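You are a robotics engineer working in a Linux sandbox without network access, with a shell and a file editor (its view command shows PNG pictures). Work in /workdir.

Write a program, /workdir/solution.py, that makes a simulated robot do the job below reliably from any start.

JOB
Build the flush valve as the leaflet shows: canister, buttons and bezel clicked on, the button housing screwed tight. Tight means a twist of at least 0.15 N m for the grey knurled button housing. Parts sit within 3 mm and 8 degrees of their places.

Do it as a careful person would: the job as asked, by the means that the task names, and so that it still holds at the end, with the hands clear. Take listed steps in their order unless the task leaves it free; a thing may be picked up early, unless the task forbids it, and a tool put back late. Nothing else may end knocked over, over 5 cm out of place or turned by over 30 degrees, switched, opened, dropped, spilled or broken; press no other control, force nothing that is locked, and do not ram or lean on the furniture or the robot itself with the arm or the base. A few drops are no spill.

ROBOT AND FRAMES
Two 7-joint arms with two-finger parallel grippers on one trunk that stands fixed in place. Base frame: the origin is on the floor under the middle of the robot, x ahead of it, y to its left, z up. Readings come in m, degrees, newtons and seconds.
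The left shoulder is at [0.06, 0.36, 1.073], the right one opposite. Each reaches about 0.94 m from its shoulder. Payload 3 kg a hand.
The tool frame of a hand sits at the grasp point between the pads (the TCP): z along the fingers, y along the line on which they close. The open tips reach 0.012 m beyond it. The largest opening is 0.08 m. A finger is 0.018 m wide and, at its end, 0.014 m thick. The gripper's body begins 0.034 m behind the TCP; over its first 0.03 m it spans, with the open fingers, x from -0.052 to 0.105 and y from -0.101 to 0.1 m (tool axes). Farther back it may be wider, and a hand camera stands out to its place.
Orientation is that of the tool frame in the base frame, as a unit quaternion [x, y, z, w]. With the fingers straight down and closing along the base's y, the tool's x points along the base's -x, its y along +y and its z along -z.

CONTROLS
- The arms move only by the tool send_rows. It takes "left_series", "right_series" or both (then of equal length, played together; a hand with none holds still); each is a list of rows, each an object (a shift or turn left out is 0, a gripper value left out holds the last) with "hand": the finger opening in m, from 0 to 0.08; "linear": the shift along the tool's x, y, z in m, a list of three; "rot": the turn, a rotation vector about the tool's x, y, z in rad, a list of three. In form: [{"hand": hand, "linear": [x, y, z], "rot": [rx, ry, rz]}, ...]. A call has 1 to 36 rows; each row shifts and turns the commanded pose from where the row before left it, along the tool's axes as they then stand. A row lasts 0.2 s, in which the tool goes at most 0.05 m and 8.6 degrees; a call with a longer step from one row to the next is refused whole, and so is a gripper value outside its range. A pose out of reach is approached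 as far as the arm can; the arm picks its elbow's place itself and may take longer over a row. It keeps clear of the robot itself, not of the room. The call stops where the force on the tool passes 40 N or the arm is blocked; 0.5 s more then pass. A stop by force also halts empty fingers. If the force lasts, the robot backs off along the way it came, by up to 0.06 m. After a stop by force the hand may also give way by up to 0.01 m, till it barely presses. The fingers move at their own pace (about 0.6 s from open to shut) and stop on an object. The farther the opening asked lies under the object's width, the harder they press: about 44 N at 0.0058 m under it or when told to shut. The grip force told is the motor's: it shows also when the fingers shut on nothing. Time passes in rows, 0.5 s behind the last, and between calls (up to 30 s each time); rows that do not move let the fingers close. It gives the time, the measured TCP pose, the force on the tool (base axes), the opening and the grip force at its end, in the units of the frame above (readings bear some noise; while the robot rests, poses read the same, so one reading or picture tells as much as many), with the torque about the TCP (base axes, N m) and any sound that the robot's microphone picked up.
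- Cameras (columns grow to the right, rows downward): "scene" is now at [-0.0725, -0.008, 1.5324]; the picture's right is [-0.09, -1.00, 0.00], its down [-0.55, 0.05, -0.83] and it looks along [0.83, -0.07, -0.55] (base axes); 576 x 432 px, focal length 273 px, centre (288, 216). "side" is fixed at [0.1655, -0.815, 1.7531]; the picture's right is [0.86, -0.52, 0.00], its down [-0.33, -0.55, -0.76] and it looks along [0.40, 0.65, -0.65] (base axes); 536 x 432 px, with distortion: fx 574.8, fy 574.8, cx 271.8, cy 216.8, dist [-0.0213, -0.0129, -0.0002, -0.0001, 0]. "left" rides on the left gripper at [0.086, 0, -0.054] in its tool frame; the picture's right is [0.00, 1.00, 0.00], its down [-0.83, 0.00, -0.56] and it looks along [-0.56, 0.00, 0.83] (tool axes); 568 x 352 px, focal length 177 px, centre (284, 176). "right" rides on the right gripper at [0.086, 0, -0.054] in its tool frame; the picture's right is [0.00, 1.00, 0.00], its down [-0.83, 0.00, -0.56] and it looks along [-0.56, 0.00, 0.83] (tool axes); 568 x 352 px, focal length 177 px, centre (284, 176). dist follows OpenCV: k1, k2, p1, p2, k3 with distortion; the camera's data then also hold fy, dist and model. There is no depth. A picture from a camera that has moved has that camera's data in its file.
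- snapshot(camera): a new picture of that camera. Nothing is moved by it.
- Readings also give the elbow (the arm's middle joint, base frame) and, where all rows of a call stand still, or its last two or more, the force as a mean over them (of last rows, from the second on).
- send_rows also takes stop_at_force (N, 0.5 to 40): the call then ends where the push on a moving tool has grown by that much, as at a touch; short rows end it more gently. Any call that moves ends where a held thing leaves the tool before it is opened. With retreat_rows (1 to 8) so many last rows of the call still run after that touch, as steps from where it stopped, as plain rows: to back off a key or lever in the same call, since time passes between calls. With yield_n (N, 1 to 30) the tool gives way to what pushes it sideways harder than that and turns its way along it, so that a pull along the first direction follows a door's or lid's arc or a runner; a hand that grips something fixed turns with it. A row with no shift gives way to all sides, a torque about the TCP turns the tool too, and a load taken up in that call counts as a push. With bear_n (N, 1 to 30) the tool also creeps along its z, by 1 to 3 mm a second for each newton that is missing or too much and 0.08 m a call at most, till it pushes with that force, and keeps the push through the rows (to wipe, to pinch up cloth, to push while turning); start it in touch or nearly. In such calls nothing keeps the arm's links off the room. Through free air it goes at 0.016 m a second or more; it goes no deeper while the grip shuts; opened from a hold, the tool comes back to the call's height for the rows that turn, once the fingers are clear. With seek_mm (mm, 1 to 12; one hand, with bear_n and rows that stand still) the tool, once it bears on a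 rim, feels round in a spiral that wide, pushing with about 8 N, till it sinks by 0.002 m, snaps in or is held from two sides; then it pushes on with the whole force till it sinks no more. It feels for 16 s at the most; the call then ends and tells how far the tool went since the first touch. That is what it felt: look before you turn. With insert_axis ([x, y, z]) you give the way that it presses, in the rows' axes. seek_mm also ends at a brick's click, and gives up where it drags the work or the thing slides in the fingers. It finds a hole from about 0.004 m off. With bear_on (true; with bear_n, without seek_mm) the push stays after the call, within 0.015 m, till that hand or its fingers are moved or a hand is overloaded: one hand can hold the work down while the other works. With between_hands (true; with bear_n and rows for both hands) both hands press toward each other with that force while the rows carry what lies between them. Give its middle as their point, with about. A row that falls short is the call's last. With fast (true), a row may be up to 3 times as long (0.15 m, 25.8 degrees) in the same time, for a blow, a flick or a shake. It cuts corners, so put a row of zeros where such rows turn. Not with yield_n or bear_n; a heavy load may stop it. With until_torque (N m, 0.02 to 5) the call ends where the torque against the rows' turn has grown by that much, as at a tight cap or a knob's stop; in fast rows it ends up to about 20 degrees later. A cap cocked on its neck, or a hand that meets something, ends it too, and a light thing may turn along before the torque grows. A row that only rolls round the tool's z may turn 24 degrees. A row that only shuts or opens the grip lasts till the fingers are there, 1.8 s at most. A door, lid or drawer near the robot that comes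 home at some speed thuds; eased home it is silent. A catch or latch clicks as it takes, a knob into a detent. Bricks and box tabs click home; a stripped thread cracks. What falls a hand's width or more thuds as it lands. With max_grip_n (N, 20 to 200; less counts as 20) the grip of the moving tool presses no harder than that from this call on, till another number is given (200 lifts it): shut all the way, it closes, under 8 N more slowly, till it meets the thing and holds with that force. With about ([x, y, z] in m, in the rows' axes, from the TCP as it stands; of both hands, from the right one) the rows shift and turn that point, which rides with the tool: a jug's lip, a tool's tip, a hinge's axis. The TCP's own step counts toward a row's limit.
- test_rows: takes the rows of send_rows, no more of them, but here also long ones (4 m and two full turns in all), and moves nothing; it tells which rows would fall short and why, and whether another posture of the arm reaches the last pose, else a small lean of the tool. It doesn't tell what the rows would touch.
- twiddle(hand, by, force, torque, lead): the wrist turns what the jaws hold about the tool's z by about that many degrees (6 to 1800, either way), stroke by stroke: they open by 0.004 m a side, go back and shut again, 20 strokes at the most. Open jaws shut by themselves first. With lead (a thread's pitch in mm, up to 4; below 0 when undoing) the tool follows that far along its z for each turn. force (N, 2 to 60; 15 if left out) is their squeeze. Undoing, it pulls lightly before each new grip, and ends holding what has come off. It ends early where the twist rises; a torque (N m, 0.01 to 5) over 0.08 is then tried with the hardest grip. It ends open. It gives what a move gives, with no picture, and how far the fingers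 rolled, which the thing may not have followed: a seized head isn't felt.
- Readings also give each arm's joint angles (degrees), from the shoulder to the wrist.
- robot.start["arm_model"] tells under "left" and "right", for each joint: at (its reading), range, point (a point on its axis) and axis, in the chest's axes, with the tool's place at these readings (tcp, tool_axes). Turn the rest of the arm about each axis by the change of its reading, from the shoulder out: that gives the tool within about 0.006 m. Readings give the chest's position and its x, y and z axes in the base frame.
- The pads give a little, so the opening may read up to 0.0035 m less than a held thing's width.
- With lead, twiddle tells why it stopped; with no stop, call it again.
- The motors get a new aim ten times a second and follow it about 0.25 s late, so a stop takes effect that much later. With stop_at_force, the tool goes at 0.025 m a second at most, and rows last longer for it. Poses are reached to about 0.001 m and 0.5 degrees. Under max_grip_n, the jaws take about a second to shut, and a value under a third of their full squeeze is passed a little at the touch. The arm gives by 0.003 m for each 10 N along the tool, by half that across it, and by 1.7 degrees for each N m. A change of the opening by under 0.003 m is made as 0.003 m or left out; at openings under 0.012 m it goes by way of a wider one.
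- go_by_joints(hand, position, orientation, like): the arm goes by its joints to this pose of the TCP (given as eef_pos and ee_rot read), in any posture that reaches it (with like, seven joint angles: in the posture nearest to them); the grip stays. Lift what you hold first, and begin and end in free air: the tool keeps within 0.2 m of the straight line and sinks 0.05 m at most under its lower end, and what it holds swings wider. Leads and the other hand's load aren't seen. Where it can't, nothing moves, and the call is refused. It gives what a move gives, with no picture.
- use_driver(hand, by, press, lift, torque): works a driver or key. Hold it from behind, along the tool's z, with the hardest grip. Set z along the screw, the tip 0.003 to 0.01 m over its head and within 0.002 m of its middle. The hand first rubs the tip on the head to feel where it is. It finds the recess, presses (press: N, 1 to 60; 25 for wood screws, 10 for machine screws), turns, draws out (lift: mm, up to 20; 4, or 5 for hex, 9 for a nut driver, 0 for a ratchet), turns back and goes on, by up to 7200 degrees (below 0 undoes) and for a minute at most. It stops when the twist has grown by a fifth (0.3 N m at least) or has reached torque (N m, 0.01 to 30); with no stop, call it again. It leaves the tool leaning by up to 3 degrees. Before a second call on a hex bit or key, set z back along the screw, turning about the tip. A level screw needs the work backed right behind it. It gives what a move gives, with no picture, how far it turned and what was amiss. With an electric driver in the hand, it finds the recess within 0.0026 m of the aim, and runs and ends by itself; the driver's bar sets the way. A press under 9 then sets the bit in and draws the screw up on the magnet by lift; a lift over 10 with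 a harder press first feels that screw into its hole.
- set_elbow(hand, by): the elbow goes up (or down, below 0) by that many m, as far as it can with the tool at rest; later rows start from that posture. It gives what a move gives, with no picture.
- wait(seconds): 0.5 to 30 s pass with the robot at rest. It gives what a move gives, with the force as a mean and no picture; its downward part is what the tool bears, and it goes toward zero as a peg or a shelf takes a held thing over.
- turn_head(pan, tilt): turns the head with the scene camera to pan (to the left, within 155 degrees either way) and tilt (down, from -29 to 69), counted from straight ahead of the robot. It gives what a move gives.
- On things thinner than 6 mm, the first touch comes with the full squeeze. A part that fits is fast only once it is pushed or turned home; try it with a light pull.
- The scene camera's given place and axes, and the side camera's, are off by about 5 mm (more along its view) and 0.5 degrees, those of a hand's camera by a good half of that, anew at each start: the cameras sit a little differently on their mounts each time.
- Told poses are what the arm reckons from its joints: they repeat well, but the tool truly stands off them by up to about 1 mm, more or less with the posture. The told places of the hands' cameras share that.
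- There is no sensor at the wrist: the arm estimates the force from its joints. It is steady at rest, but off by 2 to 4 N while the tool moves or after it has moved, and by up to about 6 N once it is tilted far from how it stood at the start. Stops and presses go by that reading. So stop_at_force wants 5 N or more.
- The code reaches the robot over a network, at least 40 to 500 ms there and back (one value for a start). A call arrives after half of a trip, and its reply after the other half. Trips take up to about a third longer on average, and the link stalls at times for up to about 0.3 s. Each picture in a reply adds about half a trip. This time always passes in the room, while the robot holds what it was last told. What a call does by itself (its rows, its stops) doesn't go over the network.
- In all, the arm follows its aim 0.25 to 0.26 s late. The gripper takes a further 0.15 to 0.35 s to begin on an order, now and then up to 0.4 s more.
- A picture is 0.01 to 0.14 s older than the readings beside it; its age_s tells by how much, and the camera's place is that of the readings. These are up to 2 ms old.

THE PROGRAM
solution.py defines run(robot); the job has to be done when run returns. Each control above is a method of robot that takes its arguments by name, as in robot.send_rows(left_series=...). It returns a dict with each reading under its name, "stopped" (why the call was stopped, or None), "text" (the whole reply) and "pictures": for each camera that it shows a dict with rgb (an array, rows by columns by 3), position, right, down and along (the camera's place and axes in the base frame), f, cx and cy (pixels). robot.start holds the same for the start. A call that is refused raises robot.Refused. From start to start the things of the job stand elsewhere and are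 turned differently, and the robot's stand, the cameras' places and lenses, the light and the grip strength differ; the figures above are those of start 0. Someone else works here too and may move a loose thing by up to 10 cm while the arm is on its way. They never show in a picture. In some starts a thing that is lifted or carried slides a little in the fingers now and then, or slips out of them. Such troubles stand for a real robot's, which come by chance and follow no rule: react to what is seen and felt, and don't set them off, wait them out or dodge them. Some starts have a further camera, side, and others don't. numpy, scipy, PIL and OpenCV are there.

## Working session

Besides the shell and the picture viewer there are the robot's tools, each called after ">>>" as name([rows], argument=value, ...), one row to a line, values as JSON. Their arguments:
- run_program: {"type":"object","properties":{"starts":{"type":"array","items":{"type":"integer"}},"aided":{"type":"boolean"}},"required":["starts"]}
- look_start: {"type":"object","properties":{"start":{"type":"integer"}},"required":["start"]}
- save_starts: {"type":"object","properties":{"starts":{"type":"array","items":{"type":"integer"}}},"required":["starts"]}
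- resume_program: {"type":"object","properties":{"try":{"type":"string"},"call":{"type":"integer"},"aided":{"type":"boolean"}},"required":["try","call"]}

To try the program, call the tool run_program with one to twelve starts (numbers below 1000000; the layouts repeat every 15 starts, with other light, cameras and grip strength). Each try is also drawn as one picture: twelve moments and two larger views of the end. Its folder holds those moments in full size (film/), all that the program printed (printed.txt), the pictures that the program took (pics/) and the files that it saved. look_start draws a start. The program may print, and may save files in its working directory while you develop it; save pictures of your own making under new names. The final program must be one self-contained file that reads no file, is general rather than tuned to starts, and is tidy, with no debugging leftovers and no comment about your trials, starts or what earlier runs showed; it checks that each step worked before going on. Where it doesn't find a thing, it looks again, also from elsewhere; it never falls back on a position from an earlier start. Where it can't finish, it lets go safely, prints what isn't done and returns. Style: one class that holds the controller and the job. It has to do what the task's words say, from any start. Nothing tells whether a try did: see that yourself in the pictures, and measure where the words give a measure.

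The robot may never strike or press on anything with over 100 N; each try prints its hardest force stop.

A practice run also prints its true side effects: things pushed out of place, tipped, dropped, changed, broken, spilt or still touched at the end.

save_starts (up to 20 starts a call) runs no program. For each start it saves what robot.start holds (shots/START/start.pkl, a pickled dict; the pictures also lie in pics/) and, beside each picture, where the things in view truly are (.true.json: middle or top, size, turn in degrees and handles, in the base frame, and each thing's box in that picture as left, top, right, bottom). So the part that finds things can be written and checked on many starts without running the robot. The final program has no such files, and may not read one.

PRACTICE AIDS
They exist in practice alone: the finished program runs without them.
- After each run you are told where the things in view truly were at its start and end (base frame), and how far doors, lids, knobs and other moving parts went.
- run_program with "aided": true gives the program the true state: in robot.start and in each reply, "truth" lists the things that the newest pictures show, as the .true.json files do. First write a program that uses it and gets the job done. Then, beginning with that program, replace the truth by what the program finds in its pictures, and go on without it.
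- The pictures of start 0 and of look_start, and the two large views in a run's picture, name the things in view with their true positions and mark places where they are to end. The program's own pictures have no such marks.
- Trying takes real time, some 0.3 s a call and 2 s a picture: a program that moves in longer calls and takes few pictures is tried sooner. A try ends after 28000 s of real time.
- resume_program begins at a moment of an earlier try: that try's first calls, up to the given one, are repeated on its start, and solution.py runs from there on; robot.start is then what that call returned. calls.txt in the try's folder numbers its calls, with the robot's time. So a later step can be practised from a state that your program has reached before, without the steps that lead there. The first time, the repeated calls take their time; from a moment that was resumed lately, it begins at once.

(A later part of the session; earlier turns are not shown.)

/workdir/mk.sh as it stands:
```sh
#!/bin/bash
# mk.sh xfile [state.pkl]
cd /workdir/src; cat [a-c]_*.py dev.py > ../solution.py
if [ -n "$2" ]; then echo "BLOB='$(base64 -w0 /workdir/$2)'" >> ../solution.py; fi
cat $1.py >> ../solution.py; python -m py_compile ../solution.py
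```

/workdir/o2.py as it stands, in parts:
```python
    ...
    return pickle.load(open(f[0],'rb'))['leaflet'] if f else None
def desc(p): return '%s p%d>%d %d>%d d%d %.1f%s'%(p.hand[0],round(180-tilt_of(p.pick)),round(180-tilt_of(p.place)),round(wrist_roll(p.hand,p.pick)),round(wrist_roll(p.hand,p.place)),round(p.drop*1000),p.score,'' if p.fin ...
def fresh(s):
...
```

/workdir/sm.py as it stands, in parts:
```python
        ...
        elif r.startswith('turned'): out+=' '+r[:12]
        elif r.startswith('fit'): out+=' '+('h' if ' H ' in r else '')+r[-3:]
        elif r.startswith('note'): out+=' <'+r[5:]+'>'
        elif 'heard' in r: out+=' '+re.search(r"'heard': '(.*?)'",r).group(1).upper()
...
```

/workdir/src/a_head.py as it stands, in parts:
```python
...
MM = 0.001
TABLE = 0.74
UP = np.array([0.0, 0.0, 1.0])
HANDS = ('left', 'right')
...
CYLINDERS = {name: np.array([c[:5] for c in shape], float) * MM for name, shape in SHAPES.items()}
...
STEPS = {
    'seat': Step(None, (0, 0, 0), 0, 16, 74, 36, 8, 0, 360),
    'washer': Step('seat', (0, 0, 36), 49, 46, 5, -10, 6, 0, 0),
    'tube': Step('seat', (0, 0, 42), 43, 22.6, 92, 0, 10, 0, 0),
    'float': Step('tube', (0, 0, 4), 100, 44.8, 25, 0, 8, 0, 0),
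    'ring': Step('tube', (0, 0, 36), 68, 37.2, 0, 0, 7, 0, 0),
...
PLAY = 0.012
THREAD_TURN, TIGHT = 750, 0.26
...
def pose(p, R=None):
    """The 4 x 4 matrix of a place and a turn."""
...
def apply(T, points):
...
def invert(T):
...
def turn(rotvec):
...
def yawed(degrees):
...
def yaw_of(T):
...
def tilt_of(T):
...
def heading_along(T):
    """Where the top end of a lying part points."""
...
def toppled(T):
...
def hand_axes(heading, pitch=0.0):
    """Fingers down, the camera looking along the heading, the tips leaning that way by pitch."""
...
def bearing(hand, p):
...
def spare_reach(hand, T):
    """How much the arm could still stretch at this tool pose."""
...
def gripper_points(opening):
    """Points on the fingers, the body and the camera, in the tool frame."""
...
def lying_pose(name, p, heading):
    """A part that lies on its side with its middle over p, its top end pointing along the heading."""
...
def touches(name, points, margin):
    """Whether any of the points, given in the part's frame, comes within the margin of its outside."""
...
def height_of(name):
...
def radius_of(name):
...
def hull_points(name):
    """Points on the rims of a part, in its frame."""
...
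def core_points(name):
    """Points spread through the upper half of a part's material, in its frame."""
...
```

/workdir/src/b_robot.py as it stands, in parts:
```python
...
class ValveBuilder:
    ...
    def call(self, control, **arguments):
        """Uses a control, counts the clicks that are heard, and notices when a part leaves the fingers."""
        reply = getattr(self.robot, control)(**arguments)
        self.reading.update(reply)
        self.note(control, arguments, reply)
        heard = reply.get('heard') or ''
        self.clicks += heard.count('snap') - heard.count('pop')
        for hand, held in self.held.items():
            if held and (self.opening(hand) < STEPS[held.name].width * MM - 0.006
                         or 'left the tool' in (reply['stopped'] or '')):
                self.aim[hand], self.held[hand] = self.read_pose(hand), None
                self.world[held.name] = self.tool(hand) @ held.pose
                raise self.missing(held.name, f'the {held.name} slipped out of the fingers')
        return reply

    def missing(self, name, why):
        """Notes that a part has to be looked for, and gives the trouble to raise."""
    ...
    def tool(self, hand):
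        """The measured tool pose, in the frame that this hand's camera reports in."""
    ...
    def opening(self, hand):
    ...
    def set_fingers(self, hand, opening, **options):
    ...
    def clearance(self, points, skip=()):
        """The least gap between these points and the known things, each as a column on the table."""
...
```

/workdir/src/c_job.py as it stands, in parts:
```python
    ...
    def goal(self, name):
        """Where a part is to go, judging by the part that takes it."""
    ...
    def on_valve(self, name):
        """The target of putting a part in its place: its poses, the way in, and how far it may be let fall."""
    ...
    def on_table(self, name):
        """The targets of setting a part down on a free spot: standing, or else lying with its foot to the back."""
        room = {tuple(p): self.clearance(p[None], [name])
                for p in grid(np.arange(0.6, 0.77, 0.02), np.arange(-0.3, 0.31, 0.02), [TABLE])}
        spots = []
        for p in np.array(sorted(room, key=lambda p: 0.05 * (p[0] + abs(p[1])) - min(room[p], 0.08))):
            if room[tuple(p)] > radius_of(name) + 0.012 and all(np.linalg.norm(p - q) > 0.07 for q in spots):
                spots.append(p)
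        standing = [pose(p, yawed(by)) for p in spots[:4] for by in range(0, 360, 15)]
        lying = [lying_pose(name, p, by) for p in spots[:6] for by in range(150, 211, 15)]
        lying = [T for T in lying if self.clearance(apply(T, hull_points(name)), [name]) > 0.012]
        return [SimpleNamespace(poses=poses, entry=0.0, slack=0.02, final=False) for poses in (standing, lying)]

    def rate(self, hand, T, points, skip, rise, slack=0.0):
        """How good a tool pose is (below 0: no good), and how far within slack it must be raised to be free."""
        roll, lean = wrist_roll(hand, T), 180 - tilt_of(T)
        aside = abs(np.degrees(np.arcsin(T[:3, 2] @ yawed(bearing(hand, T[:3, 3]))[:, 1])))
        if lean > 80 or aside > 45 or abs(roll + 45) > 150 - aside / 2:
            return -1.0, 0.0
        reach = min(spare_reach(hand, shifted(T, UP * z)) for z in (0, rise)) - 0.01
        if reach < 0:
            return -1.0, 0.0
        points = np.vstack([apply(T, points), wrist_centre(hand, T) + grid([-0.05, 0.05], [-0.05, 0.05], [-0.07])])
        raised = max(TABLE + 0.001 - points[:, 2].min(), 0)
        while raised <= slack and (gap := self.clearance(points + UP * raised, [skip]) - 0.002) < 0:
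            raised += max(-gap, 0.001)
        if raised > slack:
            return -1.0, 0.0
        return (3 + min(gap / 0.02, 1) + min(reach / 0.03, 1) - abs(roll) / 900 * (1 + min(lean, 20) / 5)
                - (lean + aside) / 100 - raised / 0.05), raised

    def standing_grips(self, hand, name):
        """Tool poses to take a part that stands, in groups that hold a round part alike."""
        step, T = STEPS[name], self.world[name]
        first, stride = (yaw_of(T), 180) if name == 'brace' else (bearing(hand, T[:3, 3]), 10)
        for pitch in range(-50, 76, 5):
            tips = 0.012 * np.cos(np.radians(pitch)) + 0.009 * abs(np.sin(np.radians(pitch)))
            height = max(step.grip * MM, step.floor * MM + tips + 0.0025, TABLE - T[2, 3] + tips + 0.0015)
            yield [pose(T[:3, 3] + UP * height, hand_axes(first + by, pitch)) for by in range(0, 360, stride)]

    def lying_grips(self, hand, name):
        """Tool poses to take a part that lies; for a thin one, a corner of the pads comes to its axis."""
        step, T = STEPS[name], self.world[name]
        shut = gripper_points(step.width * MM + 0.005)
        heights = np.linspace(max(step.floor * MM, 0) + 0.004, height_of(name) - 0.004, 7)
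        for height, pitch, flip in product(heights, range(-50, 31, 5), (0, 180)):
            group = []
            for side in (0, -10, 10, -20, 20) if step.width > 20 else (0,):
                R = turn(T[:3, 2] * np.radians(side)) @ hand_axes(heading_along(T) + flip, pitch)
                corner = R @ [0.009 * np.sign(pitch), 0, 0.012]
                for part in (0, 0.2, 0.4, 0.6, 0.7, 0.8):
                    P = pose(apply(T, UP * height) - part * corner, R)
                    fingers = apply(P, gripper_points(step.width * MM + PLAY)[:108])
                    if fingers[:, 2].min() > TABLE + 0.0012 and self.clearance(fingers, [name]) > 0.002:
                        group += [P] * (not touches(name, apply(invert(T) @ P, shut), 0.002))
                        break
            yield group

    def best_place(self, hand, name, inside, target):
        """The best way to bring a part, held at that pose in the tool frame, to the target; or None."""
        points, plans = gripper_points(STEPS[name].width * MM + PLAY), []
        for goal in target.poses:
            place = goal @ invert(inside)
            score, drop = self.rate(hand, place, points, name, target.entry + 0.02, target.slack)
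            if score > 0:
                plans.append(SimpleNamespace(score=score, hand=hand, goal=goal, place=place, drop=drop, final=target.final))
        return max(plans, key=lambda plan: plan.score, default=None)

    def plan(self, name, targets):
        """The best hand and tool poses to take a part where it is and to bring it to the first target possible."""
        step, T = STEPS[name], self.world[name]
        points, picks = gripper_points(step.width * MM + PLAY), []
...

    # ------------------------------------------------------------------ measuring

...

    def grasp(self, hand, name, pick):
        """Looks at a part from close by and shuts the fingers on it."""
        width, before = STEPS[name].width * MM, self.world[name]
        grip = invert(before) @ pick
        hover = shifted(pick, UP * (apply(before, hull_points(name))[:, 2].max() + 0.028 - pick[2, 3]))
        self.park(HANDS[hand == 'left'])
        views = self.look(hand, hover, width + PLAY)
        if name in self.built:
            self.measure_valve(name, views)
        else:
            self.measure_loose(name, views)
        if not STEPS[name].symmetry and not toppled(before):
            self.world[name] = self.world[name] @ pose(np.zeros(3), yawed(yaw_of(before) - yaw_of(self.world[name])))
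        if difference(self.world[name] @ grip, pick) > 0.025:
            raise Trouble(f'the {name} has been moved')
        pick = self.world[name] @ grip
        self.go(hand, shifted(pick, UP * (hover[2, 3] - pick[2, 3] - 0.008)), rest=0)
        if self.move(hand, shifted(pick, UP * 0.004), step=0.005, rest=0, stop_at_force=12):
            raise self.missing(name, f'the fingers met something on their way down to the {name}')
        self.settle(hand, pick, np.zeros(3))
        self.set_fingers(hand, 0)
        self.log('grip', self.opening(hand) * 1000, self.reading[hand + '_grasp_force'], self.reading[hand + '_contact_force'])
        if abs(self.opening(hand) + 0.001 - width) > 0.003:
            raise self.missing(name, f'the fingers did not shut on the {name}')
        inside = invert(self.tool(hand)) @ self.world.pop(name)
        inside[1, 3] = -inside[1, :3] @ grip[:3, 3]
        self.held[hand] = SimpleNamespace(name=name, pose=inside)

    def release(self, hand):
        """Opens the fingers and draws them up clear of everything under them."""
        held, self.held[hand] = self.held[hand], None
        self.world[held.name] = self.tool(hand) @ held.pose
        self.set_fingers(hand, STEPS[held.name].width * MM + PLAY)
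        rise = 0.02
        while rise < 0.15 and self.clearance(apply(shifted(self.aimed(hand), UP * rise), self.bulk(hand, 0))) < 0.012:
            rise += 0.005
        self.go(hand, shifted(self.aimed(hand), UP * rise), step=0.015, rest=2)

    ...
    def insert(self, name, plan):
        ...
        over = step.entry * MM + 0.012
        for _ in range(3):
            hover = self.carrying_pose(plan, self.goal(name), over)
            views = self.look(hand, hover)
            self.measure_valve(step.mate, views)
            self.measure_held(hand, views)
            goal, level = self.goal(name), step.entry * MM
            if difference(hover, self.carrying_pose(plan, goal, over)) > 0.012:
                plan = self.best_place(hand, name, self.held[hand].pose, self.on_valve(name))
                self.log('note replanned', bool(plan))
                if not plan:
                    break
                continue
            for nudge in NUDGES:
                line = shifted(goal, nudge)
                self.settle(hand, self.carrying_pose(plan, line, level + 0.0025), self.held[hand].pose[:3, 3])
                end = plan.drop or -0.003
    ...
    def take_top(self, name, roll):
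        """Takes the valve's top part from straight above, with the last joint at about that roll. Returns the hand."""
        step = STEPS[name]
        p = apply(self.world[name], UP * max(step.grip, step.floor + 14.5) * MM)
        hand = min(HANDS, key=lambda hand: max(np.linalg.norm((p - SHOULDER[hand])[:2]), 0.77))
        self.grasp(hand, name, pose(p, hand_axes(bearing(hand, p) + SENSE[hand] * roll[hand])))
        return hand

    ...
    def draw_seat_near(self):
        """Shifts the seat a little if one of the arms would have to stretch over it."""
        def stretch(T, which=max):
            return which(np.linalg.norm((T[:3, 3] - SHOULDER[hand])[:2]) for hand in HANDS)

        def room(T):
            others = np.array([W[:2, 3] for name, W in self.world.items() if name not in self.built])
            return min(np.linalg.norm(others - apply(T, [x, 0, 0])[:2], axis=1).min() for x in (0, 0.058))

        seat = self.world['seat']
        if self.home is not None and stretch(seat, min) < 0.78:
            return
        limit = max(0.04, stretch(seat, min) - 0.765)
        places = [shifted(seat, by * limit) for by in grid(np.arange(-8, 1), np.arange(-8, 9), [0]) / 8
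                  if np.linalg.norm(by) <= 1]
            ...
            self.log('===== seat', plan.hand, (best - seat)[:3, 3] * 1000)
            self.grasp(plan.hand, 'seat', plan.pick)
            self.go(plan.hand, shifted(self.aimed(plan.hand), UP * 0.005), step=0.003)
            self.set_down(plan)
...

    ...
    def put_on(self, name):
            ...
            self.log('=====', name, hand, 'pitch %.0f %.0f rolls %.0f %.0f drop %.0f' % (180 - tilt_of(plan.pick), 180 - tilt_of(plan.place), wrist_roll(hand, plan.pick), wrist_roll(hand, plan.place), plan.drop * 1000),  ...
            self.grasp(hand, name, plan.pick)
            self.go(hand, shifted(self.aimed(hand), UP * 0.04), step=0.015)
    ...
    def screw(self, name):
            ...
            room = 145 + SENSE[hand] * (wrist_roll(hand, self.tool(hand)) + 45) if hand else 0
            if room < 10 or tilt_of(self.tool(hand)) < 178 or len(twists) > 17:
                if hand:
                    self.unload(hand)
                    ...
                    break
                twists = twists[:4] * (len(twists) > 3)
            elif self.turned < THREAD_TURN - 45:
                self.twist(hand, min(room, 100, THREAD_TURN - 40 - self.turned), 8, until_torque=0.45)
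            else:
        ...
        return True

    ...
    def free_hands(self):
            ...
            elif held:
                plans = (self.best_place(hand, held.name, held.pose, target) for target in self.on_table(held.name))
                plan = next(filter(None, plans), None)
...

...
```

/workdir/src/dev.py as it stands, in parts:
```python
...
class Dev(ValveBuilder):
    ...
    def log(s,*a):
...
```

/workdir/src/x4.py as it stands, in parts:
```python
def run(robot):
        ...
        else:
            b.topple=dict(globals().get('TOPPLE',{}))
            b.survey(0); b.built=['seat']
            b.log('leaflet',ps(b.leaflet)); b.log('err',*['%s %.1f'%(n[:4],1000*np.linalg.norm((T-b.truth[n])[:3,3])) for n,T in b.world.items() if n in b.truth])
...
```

```bash
cd /workdir && python - <<'E'
p='src/c_job.py'; s=open(p).read()
s=s.replace("""            if room < 10 or tilt_of(self.tool(hand)) < 178 or len(twists) > 17:
""","""            closing = self.turned > THREAD_TURN - 45
            if room < (65 if closing and not twists else 10) or tilt_of(self.tool(hand)) < 178 or len(twists) > 17:
""")
s=s.replace("            elif self.turned < THREAD_TURN - 45:\n","            elif not closing:\n")
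s=s.replace("twists = twists[:4] * (len(twists) > 3)","twists = twists[:4]")
open(p,'w').write(s)
E
cat > o7.py <<'E'
from o2 import *
rng=np.random.default_rng(int(sys.argv[1])); names=sys.argv[2].split(',')
for name in names:
  name=name.replace('_',' ')
  for k in range(int(sys.argv[3])):
    s=rng.integers(15); b=fresh(s); b.draw_seat_near()
    for n in list(STEPS)[1:]:
        if n==name: break
        b.world[n]=b.goal(n); b.built.append(n)
        if n=='housing': b.world[n]=b.world[n]@pose([0,0,-0.006],yawed(-THREAD_TURN))
    p0=b.world.pop(name)[:3,3]*[1,1,0]+UP*TABLE; p1=b.world['seat'][:3,3]
    for _ in range(300):
        u=max(0,rng.uniform(-.5,.8)); hd=rng.uniform(0,360); p=p0+u*(p1-p0)+yawed(hd)[:,0]*height_of(name)*.5+rng.normal(size=3)*[.015,.015,0]
        T=lying_pose(name,p,hd)
        if b.clearance(apply(T,np.vstack([hull_points(name),core_points(name)])))>.001: break
    b.world[name]=T; out=[]; t=time.time()
    for i in range(4):
        try:
            direct=not(STEPS[name].symmetry and toppled(b.world[name]))
            pl=b.plan(name,[b.on_valve(name)]*direct+b.on_table(name)); out.append(desc(pl)+' h%d'%(1000*(invert(b.world[name])@pl.pick)[2,3]))
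        except Trouble as e: out.append('**FAIL**'); break
        if pl.final: break
        b.world[name]=pl.goal
    print(name,s,np.round(p[:2],2),'hd %d'%hd,'%.0fs'%(time.time()-t),' | '.join(out),flush=True)
E
(python o7.py 1 tube,canister,pipe 12 > /tmp/p1.txt &  python o7.py 2 green_rod,blue_rod,small_button,large_button,float,housing,bezel 6 > /tmp/p2.txt; wait); cat /tmp/p1.txt /tmp/p2.txt
```

```text
tube 7 [0.76 0.06] hd 147 6s l p22>77 -11>-177 d0 7.3 h95
tube 7 [0.82 0.1 ] hd 118 3s l p27>72 -43>-177 d0 6.7 h96
tube 14 [0.89 0.16] hd 73 3s **FAIL**
tube 2 [0.82 0.13] hd 353 8s l p5>5 10>-123 d0 9.4 LIE h35 | l p27>72 -120>-4 d0 8.1 h96
tube 13 [0.85 0.2 ] hd 22 8s l p31>31 -148>68 d0 6.6 LIE h36 | l p20>77 -105>-4 d0 8.2 h97
tube 4 [0.86 0.05] hd 302 8s l p24>24 -39>-118 d1 5.6 LIE h38 | l p22>77 -112>-4 d0 8.2 h95
tube 0 [0.89 0.15] hd 29 8s l p24>24 -133>6 d0 7.8 LIE h21 | r p36>62 -118>1 d0 8.1 h98
tube 2 [0.8  0.22] hd 98 3s l p20>77 -73>-184 d0 6.5 h81
tube 6 [0.8  0.14] hd 173 3s l p22>77 -171>-4 d0 7.1 h65
tube 12 [0.81 0.01] hd 242 6s l p22>22 83>3 d0 7.5 LIE h22 | l p27>72 -176>5 d0 7.3 h50
tube 1 [0.85 0.11] hd 59 3s **FAIL**
tube 9 [0.8  0.16] hd 142 5s l p22>77 -23>-169 d25 5.4 h20
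canister 9 [0.73 0.08] hd 227 10s **FAIL**
canister 1 [0.91 0.28] hd 358 1s **FAIL**
canister 13 [0.8 0.3] hd 161 2s l p32>65 -15>-174 d0 7.0 h101
canister 3 [0.82 0.31] hd 113 2s l p10>80 -66>-179 d0 7.2 h98
canister 13 [0.83 0.3 ] hd 27 5s l p20>20 30>-110 d0 7.8 LIE h98 | l p10>80 -109>-4 d0 8.0 h107
canister 11 [0.81 0.18] hd 282 2s l p14>80 -61>4 d0 7.4 h98
canister 13 [0.8  0.35] hd 83 2s l p10>80 80>-4 d0 8.1 h107
canister 2 [0.82 0.06] hd 249 2s **FAIL**
canister 10 [0.88 0.27] hd 355 1s **FAIL**
canister 14 [0.81 0.3 ] hd 137 3s l p22>80 -41>-181 d0 6.6 h98
canister 8 [0.85 0.25] hd 269 2s l p22>80 -79>-3 d0 7.6 h107
canister 14 [0.88 0.33] hd 109 2s l p14>80 -72>-181 d0 7.0 h107
pipe 3 [ 0.77 -0.18] hd 130 6s r p27>65 -117>-49 d0 7.1 h60
pipe 12 [ 0.68 -0.09] hd 194 7s r p22>70 -170>1 d0 7.9 h118
pipe 8 [ 0.86 -0.09] hd 20 6s **FAIL**
pipe 0 [ 0.67 -0.03] hd 146 7s r p36>55 -113>-2 d0 7.9 h120
pipe 6 [ 0.77 -0.15] hd 78 5s r p14>80 -62>-14 d18 7.7 h58
pipe 4 [ 0.73 -0.21] hd 200 5s r p10>80 -188>-43 d0 7.5 h82
pipe 11 [ 0.73 -0.12] hd 142 7s r p14>80 58>-148 d0 6.7 STAND h58 | r p0>0 10>-72 d0 9.9 h113
pipe 3 [ 0.77 -0.09] hd 97 12s r p0>0 -81>-143 d0 9.3 LIE h4 | r p14>80 -136>2 d0 7.7 h116
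pipe 9 [ 0.84 -0.09] hd 35 10s r p10>10 -17>-142 d0 8.0 LIE h23 | r p14>80 -137>-7 d0 7.8 h116
pipe 13 [ 0.8  -0.05] hd 74 12s r p5>5 -55>-158 d0 7.9 LIE h4 | r p10>80 -154>-3 d0 7.7 h121
pipe 10 [ 0.76 -0.34] hd 248 5s r p10>80 -71>-188 d0 6.8 h121
pipe 13 [ 0.71 -0.11] hd 155 6s r p36>55 -131>-54 d0 6.5 h120
green rod 12 [ 0.74 -0.09] hd 245 1s **FAIL**
green rod 3 [ 0.81 -0.29] hd 249 1s **FAIL**
green rod 6 [ 0.8  -0.21] hd 305 7s r p0>0 66>-106 d0 9.8 LIE h11 | r p25>65 -105>-1 d8 7.1 h23
green rod 13 [ 0.74 -0.1 ] hd 179 2s **FAIL**
green rod 0 [ 0.75 -0.08] hd 138 6s r p10>10 -117>-106 d0 7.5 LIE h9 | r p25>65 -105>0 d8 7.1 h23
green rod 3 [ 0.78 -0.21] hd 182 6s r p5>5 10>13 d0 8.9 LIE h32 | l p25>65 -127>2 d8 7.0 h23
blue rod 14 [ 0.76 -0.1 ] hd 18 1s **FAIL**
blue rod 8 [ 0.77 -0.09] hd 196 2s **FAIL**
blue rod 5 [ 0.74 -0.05] hd 241 2s **FAIL**
blue rod 9 [ 0.81 -0.11] hd 42 6s r p5>5 -23>-105 d0 7.7 LIE h24 | r p45>45 -105>-4 d7 6.9 h27
blue rod 6 [ 0.8 -0.2] hd 249 4s r p20>70 -58>-146 d15 6.3 STAND h22 | l p0>0 0>-38 d1 8.8 h29
blue rod 9 [ 0.8  -0.13] hd 262 4s r p20>70 -65>-146 d15 6.4 STAND h22 | l p0>0 0>37 d1 8.9 h29
small button 3 [ 0.78 -0.26] hd 268 1s r p10>80 100>-15 d0 6.6 h9
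small button 3 [ 0.77 -0.19] hd 320 2s r p10>80 52>-15 d0 7.4 h9
small button 13 [ 0.76 -0.09] hd 65 1s **FAIL**
small button 2 [ 0.79 -0.2 ] hd 321 2s r p10>80 51>-9 d0 6.3 h9
small button 8 [ 0.7  -0.16] hd 356 6s r p15>15 -159>19 d0 7.8 LIE h7 | r p10>80 -161>-4 d0 7.5 h9
small button 6 [ 0.73 -0.14] hd 156 2s **FAIL**
large button 4 [ 0.58 -0.07] hd 54 14s l p0>0 -86>-1 d0 9.9 LIE h4 | r p40>50 -112>-29 d0 6.8 h14
large button 5 [ 0.63 -0.06] hd 189 7s r p22>70 18>-186 d0 5.9 h10
large button 3 [ 0.74 -0.09] hd 78 7s **FAIL**
large button 5 [ 0.64 -0.06] hd 57 5s **FAIL**
large button 5 [ 0.61 -0.04] hd 150 8s r p45>45 -121>-6 d0 6.6 h14
large button 6 [ 0.71 -0.07] hd 116 7s **FAIL**
float 9 [0.73 0.14] hd 272 6s l p15>75 -69>1 d29 7.2 h27
float 4 [0.69 0.16] hd 116 6s r p25>75 -76>11 d23 6.8 h24
float 7 [0.65 0.09] hd 187 12s l p15>75 -147>-7 d21 7.3 h27
float 12 [0.7  0.11] hd 108 4s l p10>80 -50>-175 d44 6.7 h23
float 0 [0.71 0.12] hd 38 7s l p15>75 58>-4 d26 7.6 h27
float 6 [0.73 0.18] hd 292 5s l p15>75 -51>6 d23 7.7 h27
housing 10 [0.7  0.18] hd 329 8s l p0>0 -14>-110 d0 9.9 LIE h36 | r p0>0 -3>-3 d0 10.0 LIE h36 | r p0>0 -3>-3 d0 10.0 LIE h36 | r p0>0 -3>-3 d0 10.0 LIE h36
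housing 10 [0.68 0.23] hd 111 6s l p0>0 -57>-3 d0 9.9 LIE h36 | l p0>0 -3>-3 d0 10.0 LIE h36 | l p0>0 -3>-3 d0 10.0 LIE h36 | l p0>0 -3>-3 d0 10.0 LIE h36
housing 10 [0.68 0.2 ] hd 343 8s l p0>0 -2>-110 d0 9.9 LIE h36 | r p0>0 -3>-3 d0 10.0 LIE h36 | r p0>0 -3>-3 d0 10.0 LIE h36 | r p0>0 -3>-3 d0 10.0 LIE h36
housing 9 [0.67 0.04] hd 293 7s **FAIL**
housing 11 [0.65 0.28] hd 306 10s l p0>0 -45>-118 d0 9.8 LIE h36 | r p0>0 7>12 d0 9.9 LIE h36 | r p0>0 12>12 d0 10.0 LIE h36 | r p0>0 12>12 d0 10.0 LIE h36
housing 0 [0.66 0.19] hd 80 7s l p0>0 -86>0 d0 9.9 LIE h35 | l p0>0 0>0 d0 10.0 LIE h36 | l p0>0 0>0 d0 10.0 LIE h36 | l p0>0 0>0 d0 10.0 LIE h36
bezel 11 [ 0.61 -0.26] hd 262 7s r p30>60 -74>-158 d0 7.3 STAND h29 | r p0>0 -80>12 d0 9.3 h24
bezel 4 [ 0.69 -0.11] hd 18 25s r p36>36 -177>33 d0 7.5 LIE h4 | l p30>60 30>52 d0 8.1 STAND h29 | l p0>0 0>54 d0 9.3 h24
bezel 12 [ 0.56 -0.21] hd 109 9s l p30>60 -22>50 d0 8.2 STAND h29 | l p0>0 0>34 d0 9.3 h24
bezel 9 [ 0.66 -0.2 ] hd 281 7s r p30>60 -88>-156 d0 7.2 STAND h29 | r p0>0 -70>61 d0 9.2 h24
bezel 8 [ 0.66 -0.12] hd 112 8s l p32>65 -29>-151 d6 7.1 STAND h27 | r p5>5 -100>-1 d0 8.7 h24
bezel 10 [ 0.69 -0.22] hd 245 7s r p30>60 -54>50 d0 7.9 STAND h29 | l p5>5 -120>16 d0 8.9 h24all:865: RuntimeWarning: invalid value encountered in arcsin
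```

```bash
cd /workdir && python - <<'E'
p='src/c_job.py'; s=open(p).read()
a=s.index("    def standing_grips"); b=s.index("    # ------------------------------------------------------------------ measuring")
s=s[:a]+'''    def standing_grips(self, hand, name):
        """Widths and tool poses to take a part that stands, in groups that hold a round part alike."""
        step, T = STEPS[name], self.world[name]
        first, stride = (yaw_of(T), 180) if name == 'brace' else (bearing(hand, T[:3, 3]), 10)
        for pitch in range(-50, 76, 5):
            tips = 0.012 * np.cos(np.radians(pitch)) + 0.009 * abs(np.sin(np.radians(pitch)))
            height = max(step.grip * MM, step.floor * MM + tips + 0.0025, TABLE - T[2, 3] + tips + 0.0015)
            yield step.width * MM, [pose(T[:3, 3] + UP * height, hand_axes(first + by, pitch))
                                    for by in range(0, 360, stride)]

    def lying_grips(self, hand, name):
        """The same for a part that lies: across it, a thin one by a corner of the pads, or a short one end to end."""
        T, length = self.world[name], height_of(name)
        holds = [(2 * max(r for _, _, r, foot, top in CYLINDERS[name] if foot <= height <= top), height, 0)
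                 for height in np.linspace(0.006, length - 0.004, 9 if length > 0.05 else 5)]
        holds += [(length, length / 2, 90)] * int(length < 0.05)
        for (width, height, across), pitch, flip in product(holds, range(-50, 31, 5), (0, 180)):
            group, shut, fingers = [], gripper_points(width + 0.005), gripper_points(width + PLAY)[:108]
            for side in (0, -10, 10, -20, 20) if width > 0.02 and not across else (0,):
                R = turn(T[:3, 2] * np.radians(side)) @ hand_axes(heading_along(T) + across + flip, pitch)
                corner = R @ [0.009 * np.sign(pitch), 0, 0.012]
                for part in (0, 0.2, 0.4, 0.6, 0.7, 0.8):
                    P = pose(apply(T, UP * height) - part * corner, R)
                    tips = apply(P, fingers)
                    if (spare_reach(hand, P) > 0 and tips[:, 2].min() > TABLE + 0.0012
                            and not touches(name, apply(invert(T) @ P, shut), 0.002)
                            and self.clearance(tips, [name]) > 0.002):
                        group.append(P)
                        break
            yield width, group

    def best_place(self, hand, held, target):
        """The best way to bring a part that is held like this to the target, or None."""
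        points, plans = gripper_points(held.width + PLAY), []
        for goal in target.poses:
            place = goal @ invert(held.pose)
            score, drop = self.rate(hand, place, points, held.name, target.entry + 0.02, target.slack)
            if score > 0:
                plans.append(SimpleNamespace(score=score, hand=hand, width=held.width, goal=goal, place=place,
                                             drop=drop, final=target.final))
        return max(plans, key=lambda plan: plan.score, default=None)

    def plan(self, name, targets):
        """The best hand and tool poses to take a part where it is and to bring it to the first target possible."""
        T, picks = self.world[name], []
        for hand in HANDS:
            for width, group in (self.lying_grips if toppled(T) else self.standing_grips)(hand, name):
                points = gripper_points(width + PLAY)
                rated = [(self.rate(hand, P, points, name, 0.05)[0], P) for P in group]
                rated = sorted(((score + self.dice.uniform(0, 0.2 * self.attempt), hand, width, P)
                                for score, P in rated if score > 0), key=lambda pick: -pick[0])
                picks += rated if STEPS[name].symmetry and not toppled(T) else rated[:1]
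        for target in targets:
            best = None
            for score, hand, width, P in sorted(picks, key=lambda pick: -pick[0]):
                if best and score + 5 < best.score:
                    break
                plan = self.best_place(hand, SimpleNamespace(name=name, pose=invert(P) @ T, width=width), target)
                if plan and (not best or score + plan.score > best.score):
                    best, plan.pick, plan.score = plan, P, score + plan.score
            if best:
                return best
        raise self.missing(name, f'no arm can take the {name} where it is')

'''+s[b:]
s=s.replace("np.arcsin(T[:3, 2] @ yawed(bearing(hand, T[:3, 3]))[:, 1])","np.arcsin(0.999 * T[:3, 2] @ yawed(bearing(hand, T[:3, 3]))[:, 1])")
s=s.replace("""        return [SimpleNamespace(poses=poses, entry=0.0, slack=0.02, final=False) for poses in (standing, lying)]""",
"""        slack = 0.02 if height_of(name) < 2.5 * radius_of(name) else 0.003
        return [SimpleNamespace(poses=poses, entry=0.0, slack=slack, final=False) for poses in (standing, lying)]""")
s=s.replace("""    def grasp(self, hand, name, pick):
        \"\"\"Looks at a part from close by and shuts the fingers on it.\"\"\"
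        width, before = STEPS[name].width * MM, self.world[name]
""","""    def grasp(self, hand, name, pick, width):
        \"\"\"Looks at a part from close by and shuts the fingers on it.\"\"\"
        before = self.world[name]
""")
s=s.replace("self.held[hand] = SimpleNamespace(name=name, pose=inside)","self.held[hand] = SimpleNamespace(name=name, pose=inside, width=width)")
s=s.replace("self.set_fingers(hand, STEPS[held.name].width * MM + PLAY)","self.set_fingers(hand, held.width + PLAY)")
s=s.replace("plan = self.best_place(hand, name, self.held[hand].pose, self.on_valve(name))","plan = self.best_place(hand, self.held[hand], self.on_valve(name))")
s=s.replace("self.best_place(hand, held.name, held.pose, target)","self.best_place(hand, held, target)")
s=s.replace("SENSE[hand] * roll[hand])))","SENSE[hand] * roll[hand])), step.width * MM)")
s=s.replace("self.grasp(plan.hand, 'seat', plan.pick)","self.grasp(plan.hand, 'seat', plan.pick, plan.width)")
s=s.replace("self.grasp(hand, name, plan.pick)","self.grasp(hand, name, plan.pick, plan.width)")
open(p,'w').write(s)
p='src/b_robot.py'; s=open(p).read()
s=s.replace("""            if held and (self.opening(hand) < STEPS[held.name].width * MM - 0.006
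                         or 'left the tool' in (reply['stopped'] or '')):""","""            if held and (self.opening(hand) < held.width - 0.006 or 'left the tool' in (reply['stopped'] or '')):""")
open(p,'w').write(s)
p='o2.py'; s=open(p).read()
s=s.replace("def desc(p): return '%s p","def desc(p): return 'w%d '%(p.width*1000)+'%s p")
open(p,'w').write(s)
E
(python o7.py 1 tube,canister,pipe 12 > /tmp/p1.txt &  python o7.py 2 green_rod,blue_rod,small_button,large_button,housing 7 > /tmp/p2.txt; wait); cat /tmp/p1.txt /tmp/p2.txt
```

```text
tube 7 [0.76 0.06] hd 147 3s w22 l p22>77 -11>-177 d0 7.3 h95
tube 7 [0.82 0.1 ] hd 118 1s w22 l p27>72 -43>-177 d0 6.7 h96
tube 14 [0.89 0.16] hd 73 1s **FAIL**
tube 2 [0.82 0.13] hd 353 7s w22 l p0>0 10>-138 d0 9.3 LIE h29 | w22 l p27>72 -136>-4 d0 8.1 h96
tube 13 [0.85 0.2 ] hd 22 6s w22 l p28>28 -147>67 d0 6.9 LIE h19 | w22 l p20>77 -105>-4 d0 8.2 h97
tube 4 [0.86 0.05] hd 302 6s w22 l p22>22 -39>-164 d0 5.9 LIE h19 | w22 r p32>67 -134>1 d0 8.1 h97
tube 0 [0.89 0.15] hd 29 6s w22 l p28>28 -133>6 d0 8.2 LIE h19 | w22 r p36>62 -118>1 d0 8.1 h98
tube 2 [0.8  0.22] hd 98 2s w22 l p22>77 -73>-184 d0 6.5 h72
tube 6 [0.8  0.14] hd 173 2s w22 l p22>77 -171>-4 d0 7.2 h62
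tube 12 [0.81 0.01] hd 242 4s w22 l p20>20 83>2 d0 7.8 LIE h16 | w22 l p35>62 -175>5 d0 7.3 h39
tube 1 [0.85 0.11] hd 59 1s **FAIL**
tube 9 [0.8  0.16] hd 142 2s w22 l p22>77 -22>-169 d28 5.3 h17
canister 9 [0.73 0.08] hd 227 4s w57 r p25>75 -14>-134 d0 6.3 h40
canister 1 [0.91 0.28] hd 358 7s w57 l p15>15 4>-132 d0 9.0 LIE h6 | w57 l p15>75 -126>1 d0 8.1 h82
canister 13 [0.8 0.3] hd 161 2s w57 l p10>80 -14>-174 d0 7.8 h82
canister 3 [0.82 0.31] hd 113 2s w57 l p10>80 -65>-169 d0 7.5 h82
canister 13 [0.83 0.3 ] hd 27 2s w57 l p22>80 31>-14 d0 6.8 h68
canister 11 [0.81 0.18] hd 282 2s w57 l p25>75 -62>4 d0 8.2 h81
canister 13 [0.8  0.35] hd 83 3s w57 l p15>75 82>-4 d0 8.3 h82
canister 2 [0.82 0.06] hd 249 2s w57 l p22>80 90>-154 d0 6.0 h41
canister 10 [0.88 0.27] hd 355 7s w57 l p5>5 2>-132 d0 9.6 LIE h6 | w57 l p15>75 -126>0 d0 8.1 h82
canister 14 [0.81 0.3 ] hd 137 2s w57 l p10>80 -39>-171 d0 7.6 h69
canister 8 [0.85 0.25] hd 269 2s w57 l p25>75 -81>-3 d0 7.9 h81
canister 14 [0.88 0.33] hd 109 2s w57 l p14>80 -70>-171 d0 7.0 h82
pipe 3 [ 0.77 -0.18] hd 130 4s w30 r p27>65 -117>-49 d0 7.1 h61
pipe 12 [ 0.68 -0.09] hd 194 5s w30 r p22>70 -170>1 d0 7.9 h118
pipe 8 [ 0.86 -0.09] hd 20 2s **FAIL**
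pipe 0 [ 0.67 -0.03] hd 146 5s w30 r p36>55 -113>-2 d0 7.9 h120
pipe 6 [ 0.77 -0.15] hd 78 2s w30 r p14>80 -62>-14 d17 7.7 h59
pipe 4 [ 0.73 -0.21] hd 200 3s w30 r p10>80 -188>-43 d0 7.5 h77
pipe 11 [ 0.73 -0.12] hd 142 10s w30 r p0>0 -126>-127 d0 9.2 LIE h6 | w30 r p10>80 -119>-1 d0 7.7 h121
pipe 3 [ 0.77 -0.09] hd 97 7s w30 r p0>0 -81>-143 d0 9.3 LIE h6 | w30 r p14>80 -136>2 d0 7.7 h116
pipe 9 [ 0.84 -0.09] hd 35 7s w30 r p0>0 -17>-109 d0 8.0 LIE h20 | w30 r p14>80 -102>-7 d0 7.9 h116
pipe 13 [ 0.8  -0.05] hd 74 8s w30 r p10>10 -54>-158 d0 7.7 LIE h20 | w30 r p10>80 -154>-3 d0 7.7 h121
pipe 10 [ 0.76 -0.34] hd 248 2s w30 r p10>80 -71>-188 d0 6.8 h121
pipe 13 [ 0.71 -0.11] hd 155 4s w30 r p36>55 -131>-54 d0 6.5 h120
green rod 12 [ 0.74 -0.09] hd 245 1s **FAIL**
green rod 3 [ 0.81 -0.29] hd 249 2s w30 r p5>5 26>71 d0 8.6 LIE h14 | w9 r p25>65 -20>-175 d8 6.7 h23
green rod 6 [ 0.8  -0.21] hd 305 5s w9 r p0>0 66>-106 d0 9.8 LIE h11 | w9 r p25>65 -105>-1 d8 7.1 h23
green rod 13 [ 0.74 -0.1 ] hd 179 2s w30 r p20>20 -68>-12 d0 8.0 LIE h15 | w9 l p25>65 -18>-173 d8 6.7 h23
green rod 0 [ 0.75 -0.08] hd 138 4s w9 r p10>10 -117>-106 d0 7.4 LIE h11 | w9 r p25>65 -105>0 d8 7.1 h23
green rod 3 [ 0.78 -0.21] hd 182 4s w30 r p0>0 -81>-17 d0 9.3 LIE h15 | w9 r p25>65 -107>-5 d8 7.0 h23
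green rod 14 [ 0.76 -0.11] hd 18 1s **FAIL**
blue rod 8 [ 0.77 -0.09] hd 196 1s **FAIL**
blue rod 5 [ 0.74 -0.05] hd 241 1s **FAIL**
blue rod 9 [ 0.81 -0.11] hd 42 4s w12 r p5>5 -23>-105 d0 7.6 LIE h26 | w12 r p45>45 -105>-4 d7 6.9 h27
blue rod 6 [ 0.8 -0.2] hd 249 5s w30 r p0>0 33>99 d0 9.7 LIE h14 | w12 l p10>80 -122>-25 d8 7.1 h21
blue rod 9 [ 0.8  -0.13] hd 262 5s w12 r p5>5 -65>14 d0 8.6 LIE h20 | w12 r p45>45 -166>-4 d7 6.9 h27
blue rod 3 [ 0.83 -0.15] hd 57 4s w30 r p5>5 48>-17 d0 8.0 LIE h15 | w12 l p10>80 -188>1 d8 7.3 h21
blue rod 3 [ 0.78 -0.16] hd 198 4s w30 r p0>0 -93>-17 d0 9.7 LIE h15 | w12 l p10>80 -188>1 d8 7.3 h21
small button 11 [ 0.63 -0.11] hd 293 5s w18 l p0>0 63>-36 d0 9.8 LIE h9 | w16 r p10>80 -168>-7 d0 7.4 h9
small button 11 [ 0.63 -0.06] hd 87 5s w18 r p0>0 31>-18 d0 9.4 LIE h9 | w16 r p10>80 -108>-7 d0 7.5 h9
small button 5 [ 0.74 -0.1 ] hd 304 1s w16 r p10>80 -104>-156 d0 6.2 h9
small button 11 [ 0.64 -0.11] hd 320 5s w18 l p0>0 90>-36 d0 9.9 LIE h9 | w16 r p10>80 -168>-7 d0 7.4 h9
small button 13 [ 0.79 -0.07] hd 46 1s **FAIL**
small button 1 [ 0.67 -0.23] hd 223 5s w18 r p0>0 -121>-16 d0 9.8 LIE h9 | w16 l p10>80 -190>-9 d0 7.3 h9
small button 5 [ 0.74 -0.09] hd 101 3s w16 r p20>20 -80>-137 d0 7.1 LIE h8 | w16 r p10>80 -137>24 d0 6.5 h9
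large button 10 [ 0.73 -0.11] hd 269 3s w22 r p22>70 -69>-133 d0 5.5 h10
large button 13 [ 0.73 -0.09] hd 4 2s **FAIL**
large button 2 [ 0.78 -0.08] hd 61 1s **FAIL**
large button 14 [ 0.6  -0.11] hd 359 3s w22 l p14>80 41>-22 d0 6.8 h9
large button 14 [ 0.64 -0.09] hd 37 7s w22 r p25>25 -12>-108 d0 7.1 LIE h7 | w22 l p10>80 -186>-42 d0 7.0 h11
large button 2 [ 0.8  -0.09] hd 118 6s w22 r p10>10 -99>-105 d0 8.6 LIE h6 | w22 l p10>80 -192>-25 d0 7.2 h11
large button 2 [ 0.75 -0.09] hd 317 7s w22 r p22>22 -117>-1 d0 7.7 LIE h10 | w22 l p31>60 -112>-5 d0 7.2 h12
housing 7 [0.63 0.22] hd 78 3s w54 l p30>60 -87>48 d8 7.5 STAND h21 | w48 r p5>5 80>-23 d0 9.5 h38
housing 4 [0.66 0.22] hd 33 4s w54 l p36>60 -133>-155 d9 7.0 STAND h20 | w48 l p0>0 10>-39 d0 9.9 h37
housing 14 [0.57 0.21] hd 243 3s w54 r p30>60 -15>-158 d8 7.7 STAND h21 | w48 l p0>0 0>-87 d0 9.8 h37
housing 3 [0.65 0.18] hd 297 3s w54 r p27>65 -75>-152 d13 7.1 STAND h20 | w48 l p0>0 20>-28 d0 9.9 h37
housing 12 [0.67 0.19] hd 9 4s w54 l p30>60 -155>50 d8 7.3 STAND h21 | w48 l p0>0 -10>54 d0 9.8 h37
housing 0 [0.63 0.23] hd 306 3s w54 r p32>65 -80>-151 d14 6.9 STAND h19 | w48 l p0>0 10>-73 d0 9.8 h37
housing 5 [0.59 0.21] hd 254 4s w54 r p36>60 -28>-158 d9 7.6 STAND h20 | w48 l p0>0 0>-92 d0 9.8 h37
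```

```bash
cd /workdir && python - <<'E'
p='src/c_job.py'; s=open(p).read()
s=s.replace("""        holds += [(length, length / 2, 90)] * int(length < 0.05)
""","""        if length < 0.05:
            girth = 2 * radius_of(name)
            holds += [(length, length / 2, 90)] + [(width + 0.3 * other, length / 2, across + skew) for skew in (-22, 22)
                                                   for width, other, across in ((girth, length, 0), (length, girth, 90))]
""")
s=s.replace('''across it, a thin one by a corner of the pads, or a short one end to end."""''','''across it or, if it is short, end to end or askew.

        A part too thin for the middle of the pads is taken by their lower corner."""''')
s=s.replace("""        for goal in target.poses:
            place = goal @ invert(held.pose)
""","""        for goal in (goal for goal in target.poses if toppled(goal) or abs(held.pose[1, 2]) < 0.15):
            place = goal @ invert(held.pose)
""")
s=s.replace("""        if abs(self.opening(hand) + 0.001 - width) > 0.003:
""","""        if not -(0.014 if toppled(before) else 0.004) < self.opening(hand) - width < 0.002 or self.opening(hand) < 0.006:
""")
s=s.replace("self.held[hand] = SimpleNamespace(name=name, pose=inside, width=width)","self.held[hand] = SimpleNamespace(name=name, pose=inside, width=self.opening(hand) + 0.001)")
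s=s.replace("""            if score > 0:
                plans.append(SimpleNamespace(score=score, hand=hand, width=held.width, goal=goal, place=place,
                                             drop=drop, final=target.final))""","""            if score > 0:
                plans.append(SimpleNamespace(score=score - abs(held.pose[1, 2] * held.pose[1, :2]).sum() * 3, hand=hand,
                                             width=held.width, goal=goal, place=place, drop=drop, final=target.final))""")
open(p,'w').write(s)
p='src/x4.py'; s=open(p).read()
s=s.replace("            b.topple=dict(globals().get('TOPPLE',{}))\n","""            rng=np.random.default_rng(int(robot.start['pictures']['scene']['rgb'].sum()))
            b.topple={str(n):rng.uniform(0,360) for n in rng.permutation(TOPPLE)[:NTOP]}; b.log('topple',b.topple)
""")
s="TOPPLE=['tube','tube','canister','pipe','green rod','blue rod','small button','large button','float','bezel','housing']; NTOP=5\n"+s
open(p,'w').write(s)
p='sm.py'; s=open(p).read()
s=s.replace("elif r.startswith('note'): out+=' <'+r[5:]+'>'","elif r.startswith('note'): out+=' <'+r[5:].replace('; the commanded pose is now the measured one','')+'>'")
s=s.replace("elif r.startswith('fit'): out+=' '+('h' if ' H ' in r else '')+r[-3:]","""elif r.startswith('candidate'): out=out[:-4]
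        elif r.startswith('fit'): out+=' '+('h' if ' H ' in r else '')+r[-3:]""")
open(p,'w').write(s)
E
python o7.py 2 green_rod,blue_rod,large_button 7; ./mk.sh x4
```

```text
green rod 12 [ 0.74 -0.09] hd 245 6s w32 r p0>0 -112>6 d0 8.3 LIE h14 | w9 r p25>65 -105>3 d8 7.1 h23
green rod 3 [ 0.81 -0.29] hd 249 2s w30 r p5>5 26>71 d0 8.6 LIE h14 | w9 r p25>65 -20>-175 d8 6.7 h23
green rod 6 [ 0.8  -0.21] hd 305 6s w9 r p0>0 66>-106 d0 9.8 LIE h11 | w9 r p25>65 -105>-1 d8 7.1 h23
green rod 13 [ 0.74 -0.1 ] hd 179 3s w30 r p20>20 -68>-12 d0 8.0 LIE h15 | w9 l p25>65 -18>-173 d8 6.7 h23
green rod 0 [ 0.75 -0.08] hd 138 6s w9 r p10>10 -117>-106 d0 7.4 LIE h11 | w9 r p25>65 -105>0 d8 7.1 h23
green rod 3 [ 0.78 -0.21] hd 182 5s w30 r p0>0 -81>-17 d0 9.3 LIE h15 | w9 r p25>65 -107>-5 d8 7.0 h23
green rod 14 [ 0.76 -0.11] hd 18 1s **FAIL**
blue rod 8 [ 0.77 -0.09] hd 196 2s **FAIL**
blue rod 5 [ 0.74 -0.05] hd 241 2s **FAIL**
blue rod 9 [ 0.81 -0.11] hd 42 5s w12 r p5>5 -23>-105 d0 7.6 LIE h26 | w12 r p45>45 -105>-4 d7 6.9 h27
blue rod 6 [ 0.8 -0.2] hd 249 6s w30 r p0>0 33>99 d0 9.7 LIE h14 | w12 l p10>80 -122>-25 d8 7.1 h21
blue rod 9 [ 0.8  -0.13] hd 262 6s w12 r p5>5 -65>14 d0 8.6 LIE h20 | w12 r p45>45 -166>-4 d7 6.9 h27
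blue rod 3 [ 0.83 -0.15] hd 57 5s w30 r p5>5 48>-17 d0 8.0 LIE h15 | w12 l p10>80 -188>1 d8 7.3 h21
blue rod 3 [ 0.78 -0.16] hd 198 5s w30 r p0>0 -93>-17 d0 9.7 LIE h15 | w12 l p10>80 -188>1 d8 7.3 h21
large button 11 [ 0.7 -0.2] hd 293 8s w18 r p0>0 -189>-18 d0 9.7 LIE h9 | w22 l p10>80 -186>-27 d0 7.2 h11
large button 11 [ 0.7  -0.15] hd 87 7s w22 r p0>0 -69>-109 d0 9.6 LIE h6 | w22 l p10>80 -186>-27 d0 7.2 h11
large button 5 [ 0.67 -0.06] hd 304 4s **FAIL**
large button 11 [ 0.71 -0.2 ] hd 320 3s w22 r p36>55 53>-56 d0 6.0 h13
large button 13 [ 0.7  -0.05] hd 148 4s **FAIL**
large button 1 [ 0.83 -0.08] hd 46 1s **FAIL**
large button 6 [ 0.76 -0.06] hd 46 3s **FAIL**
```

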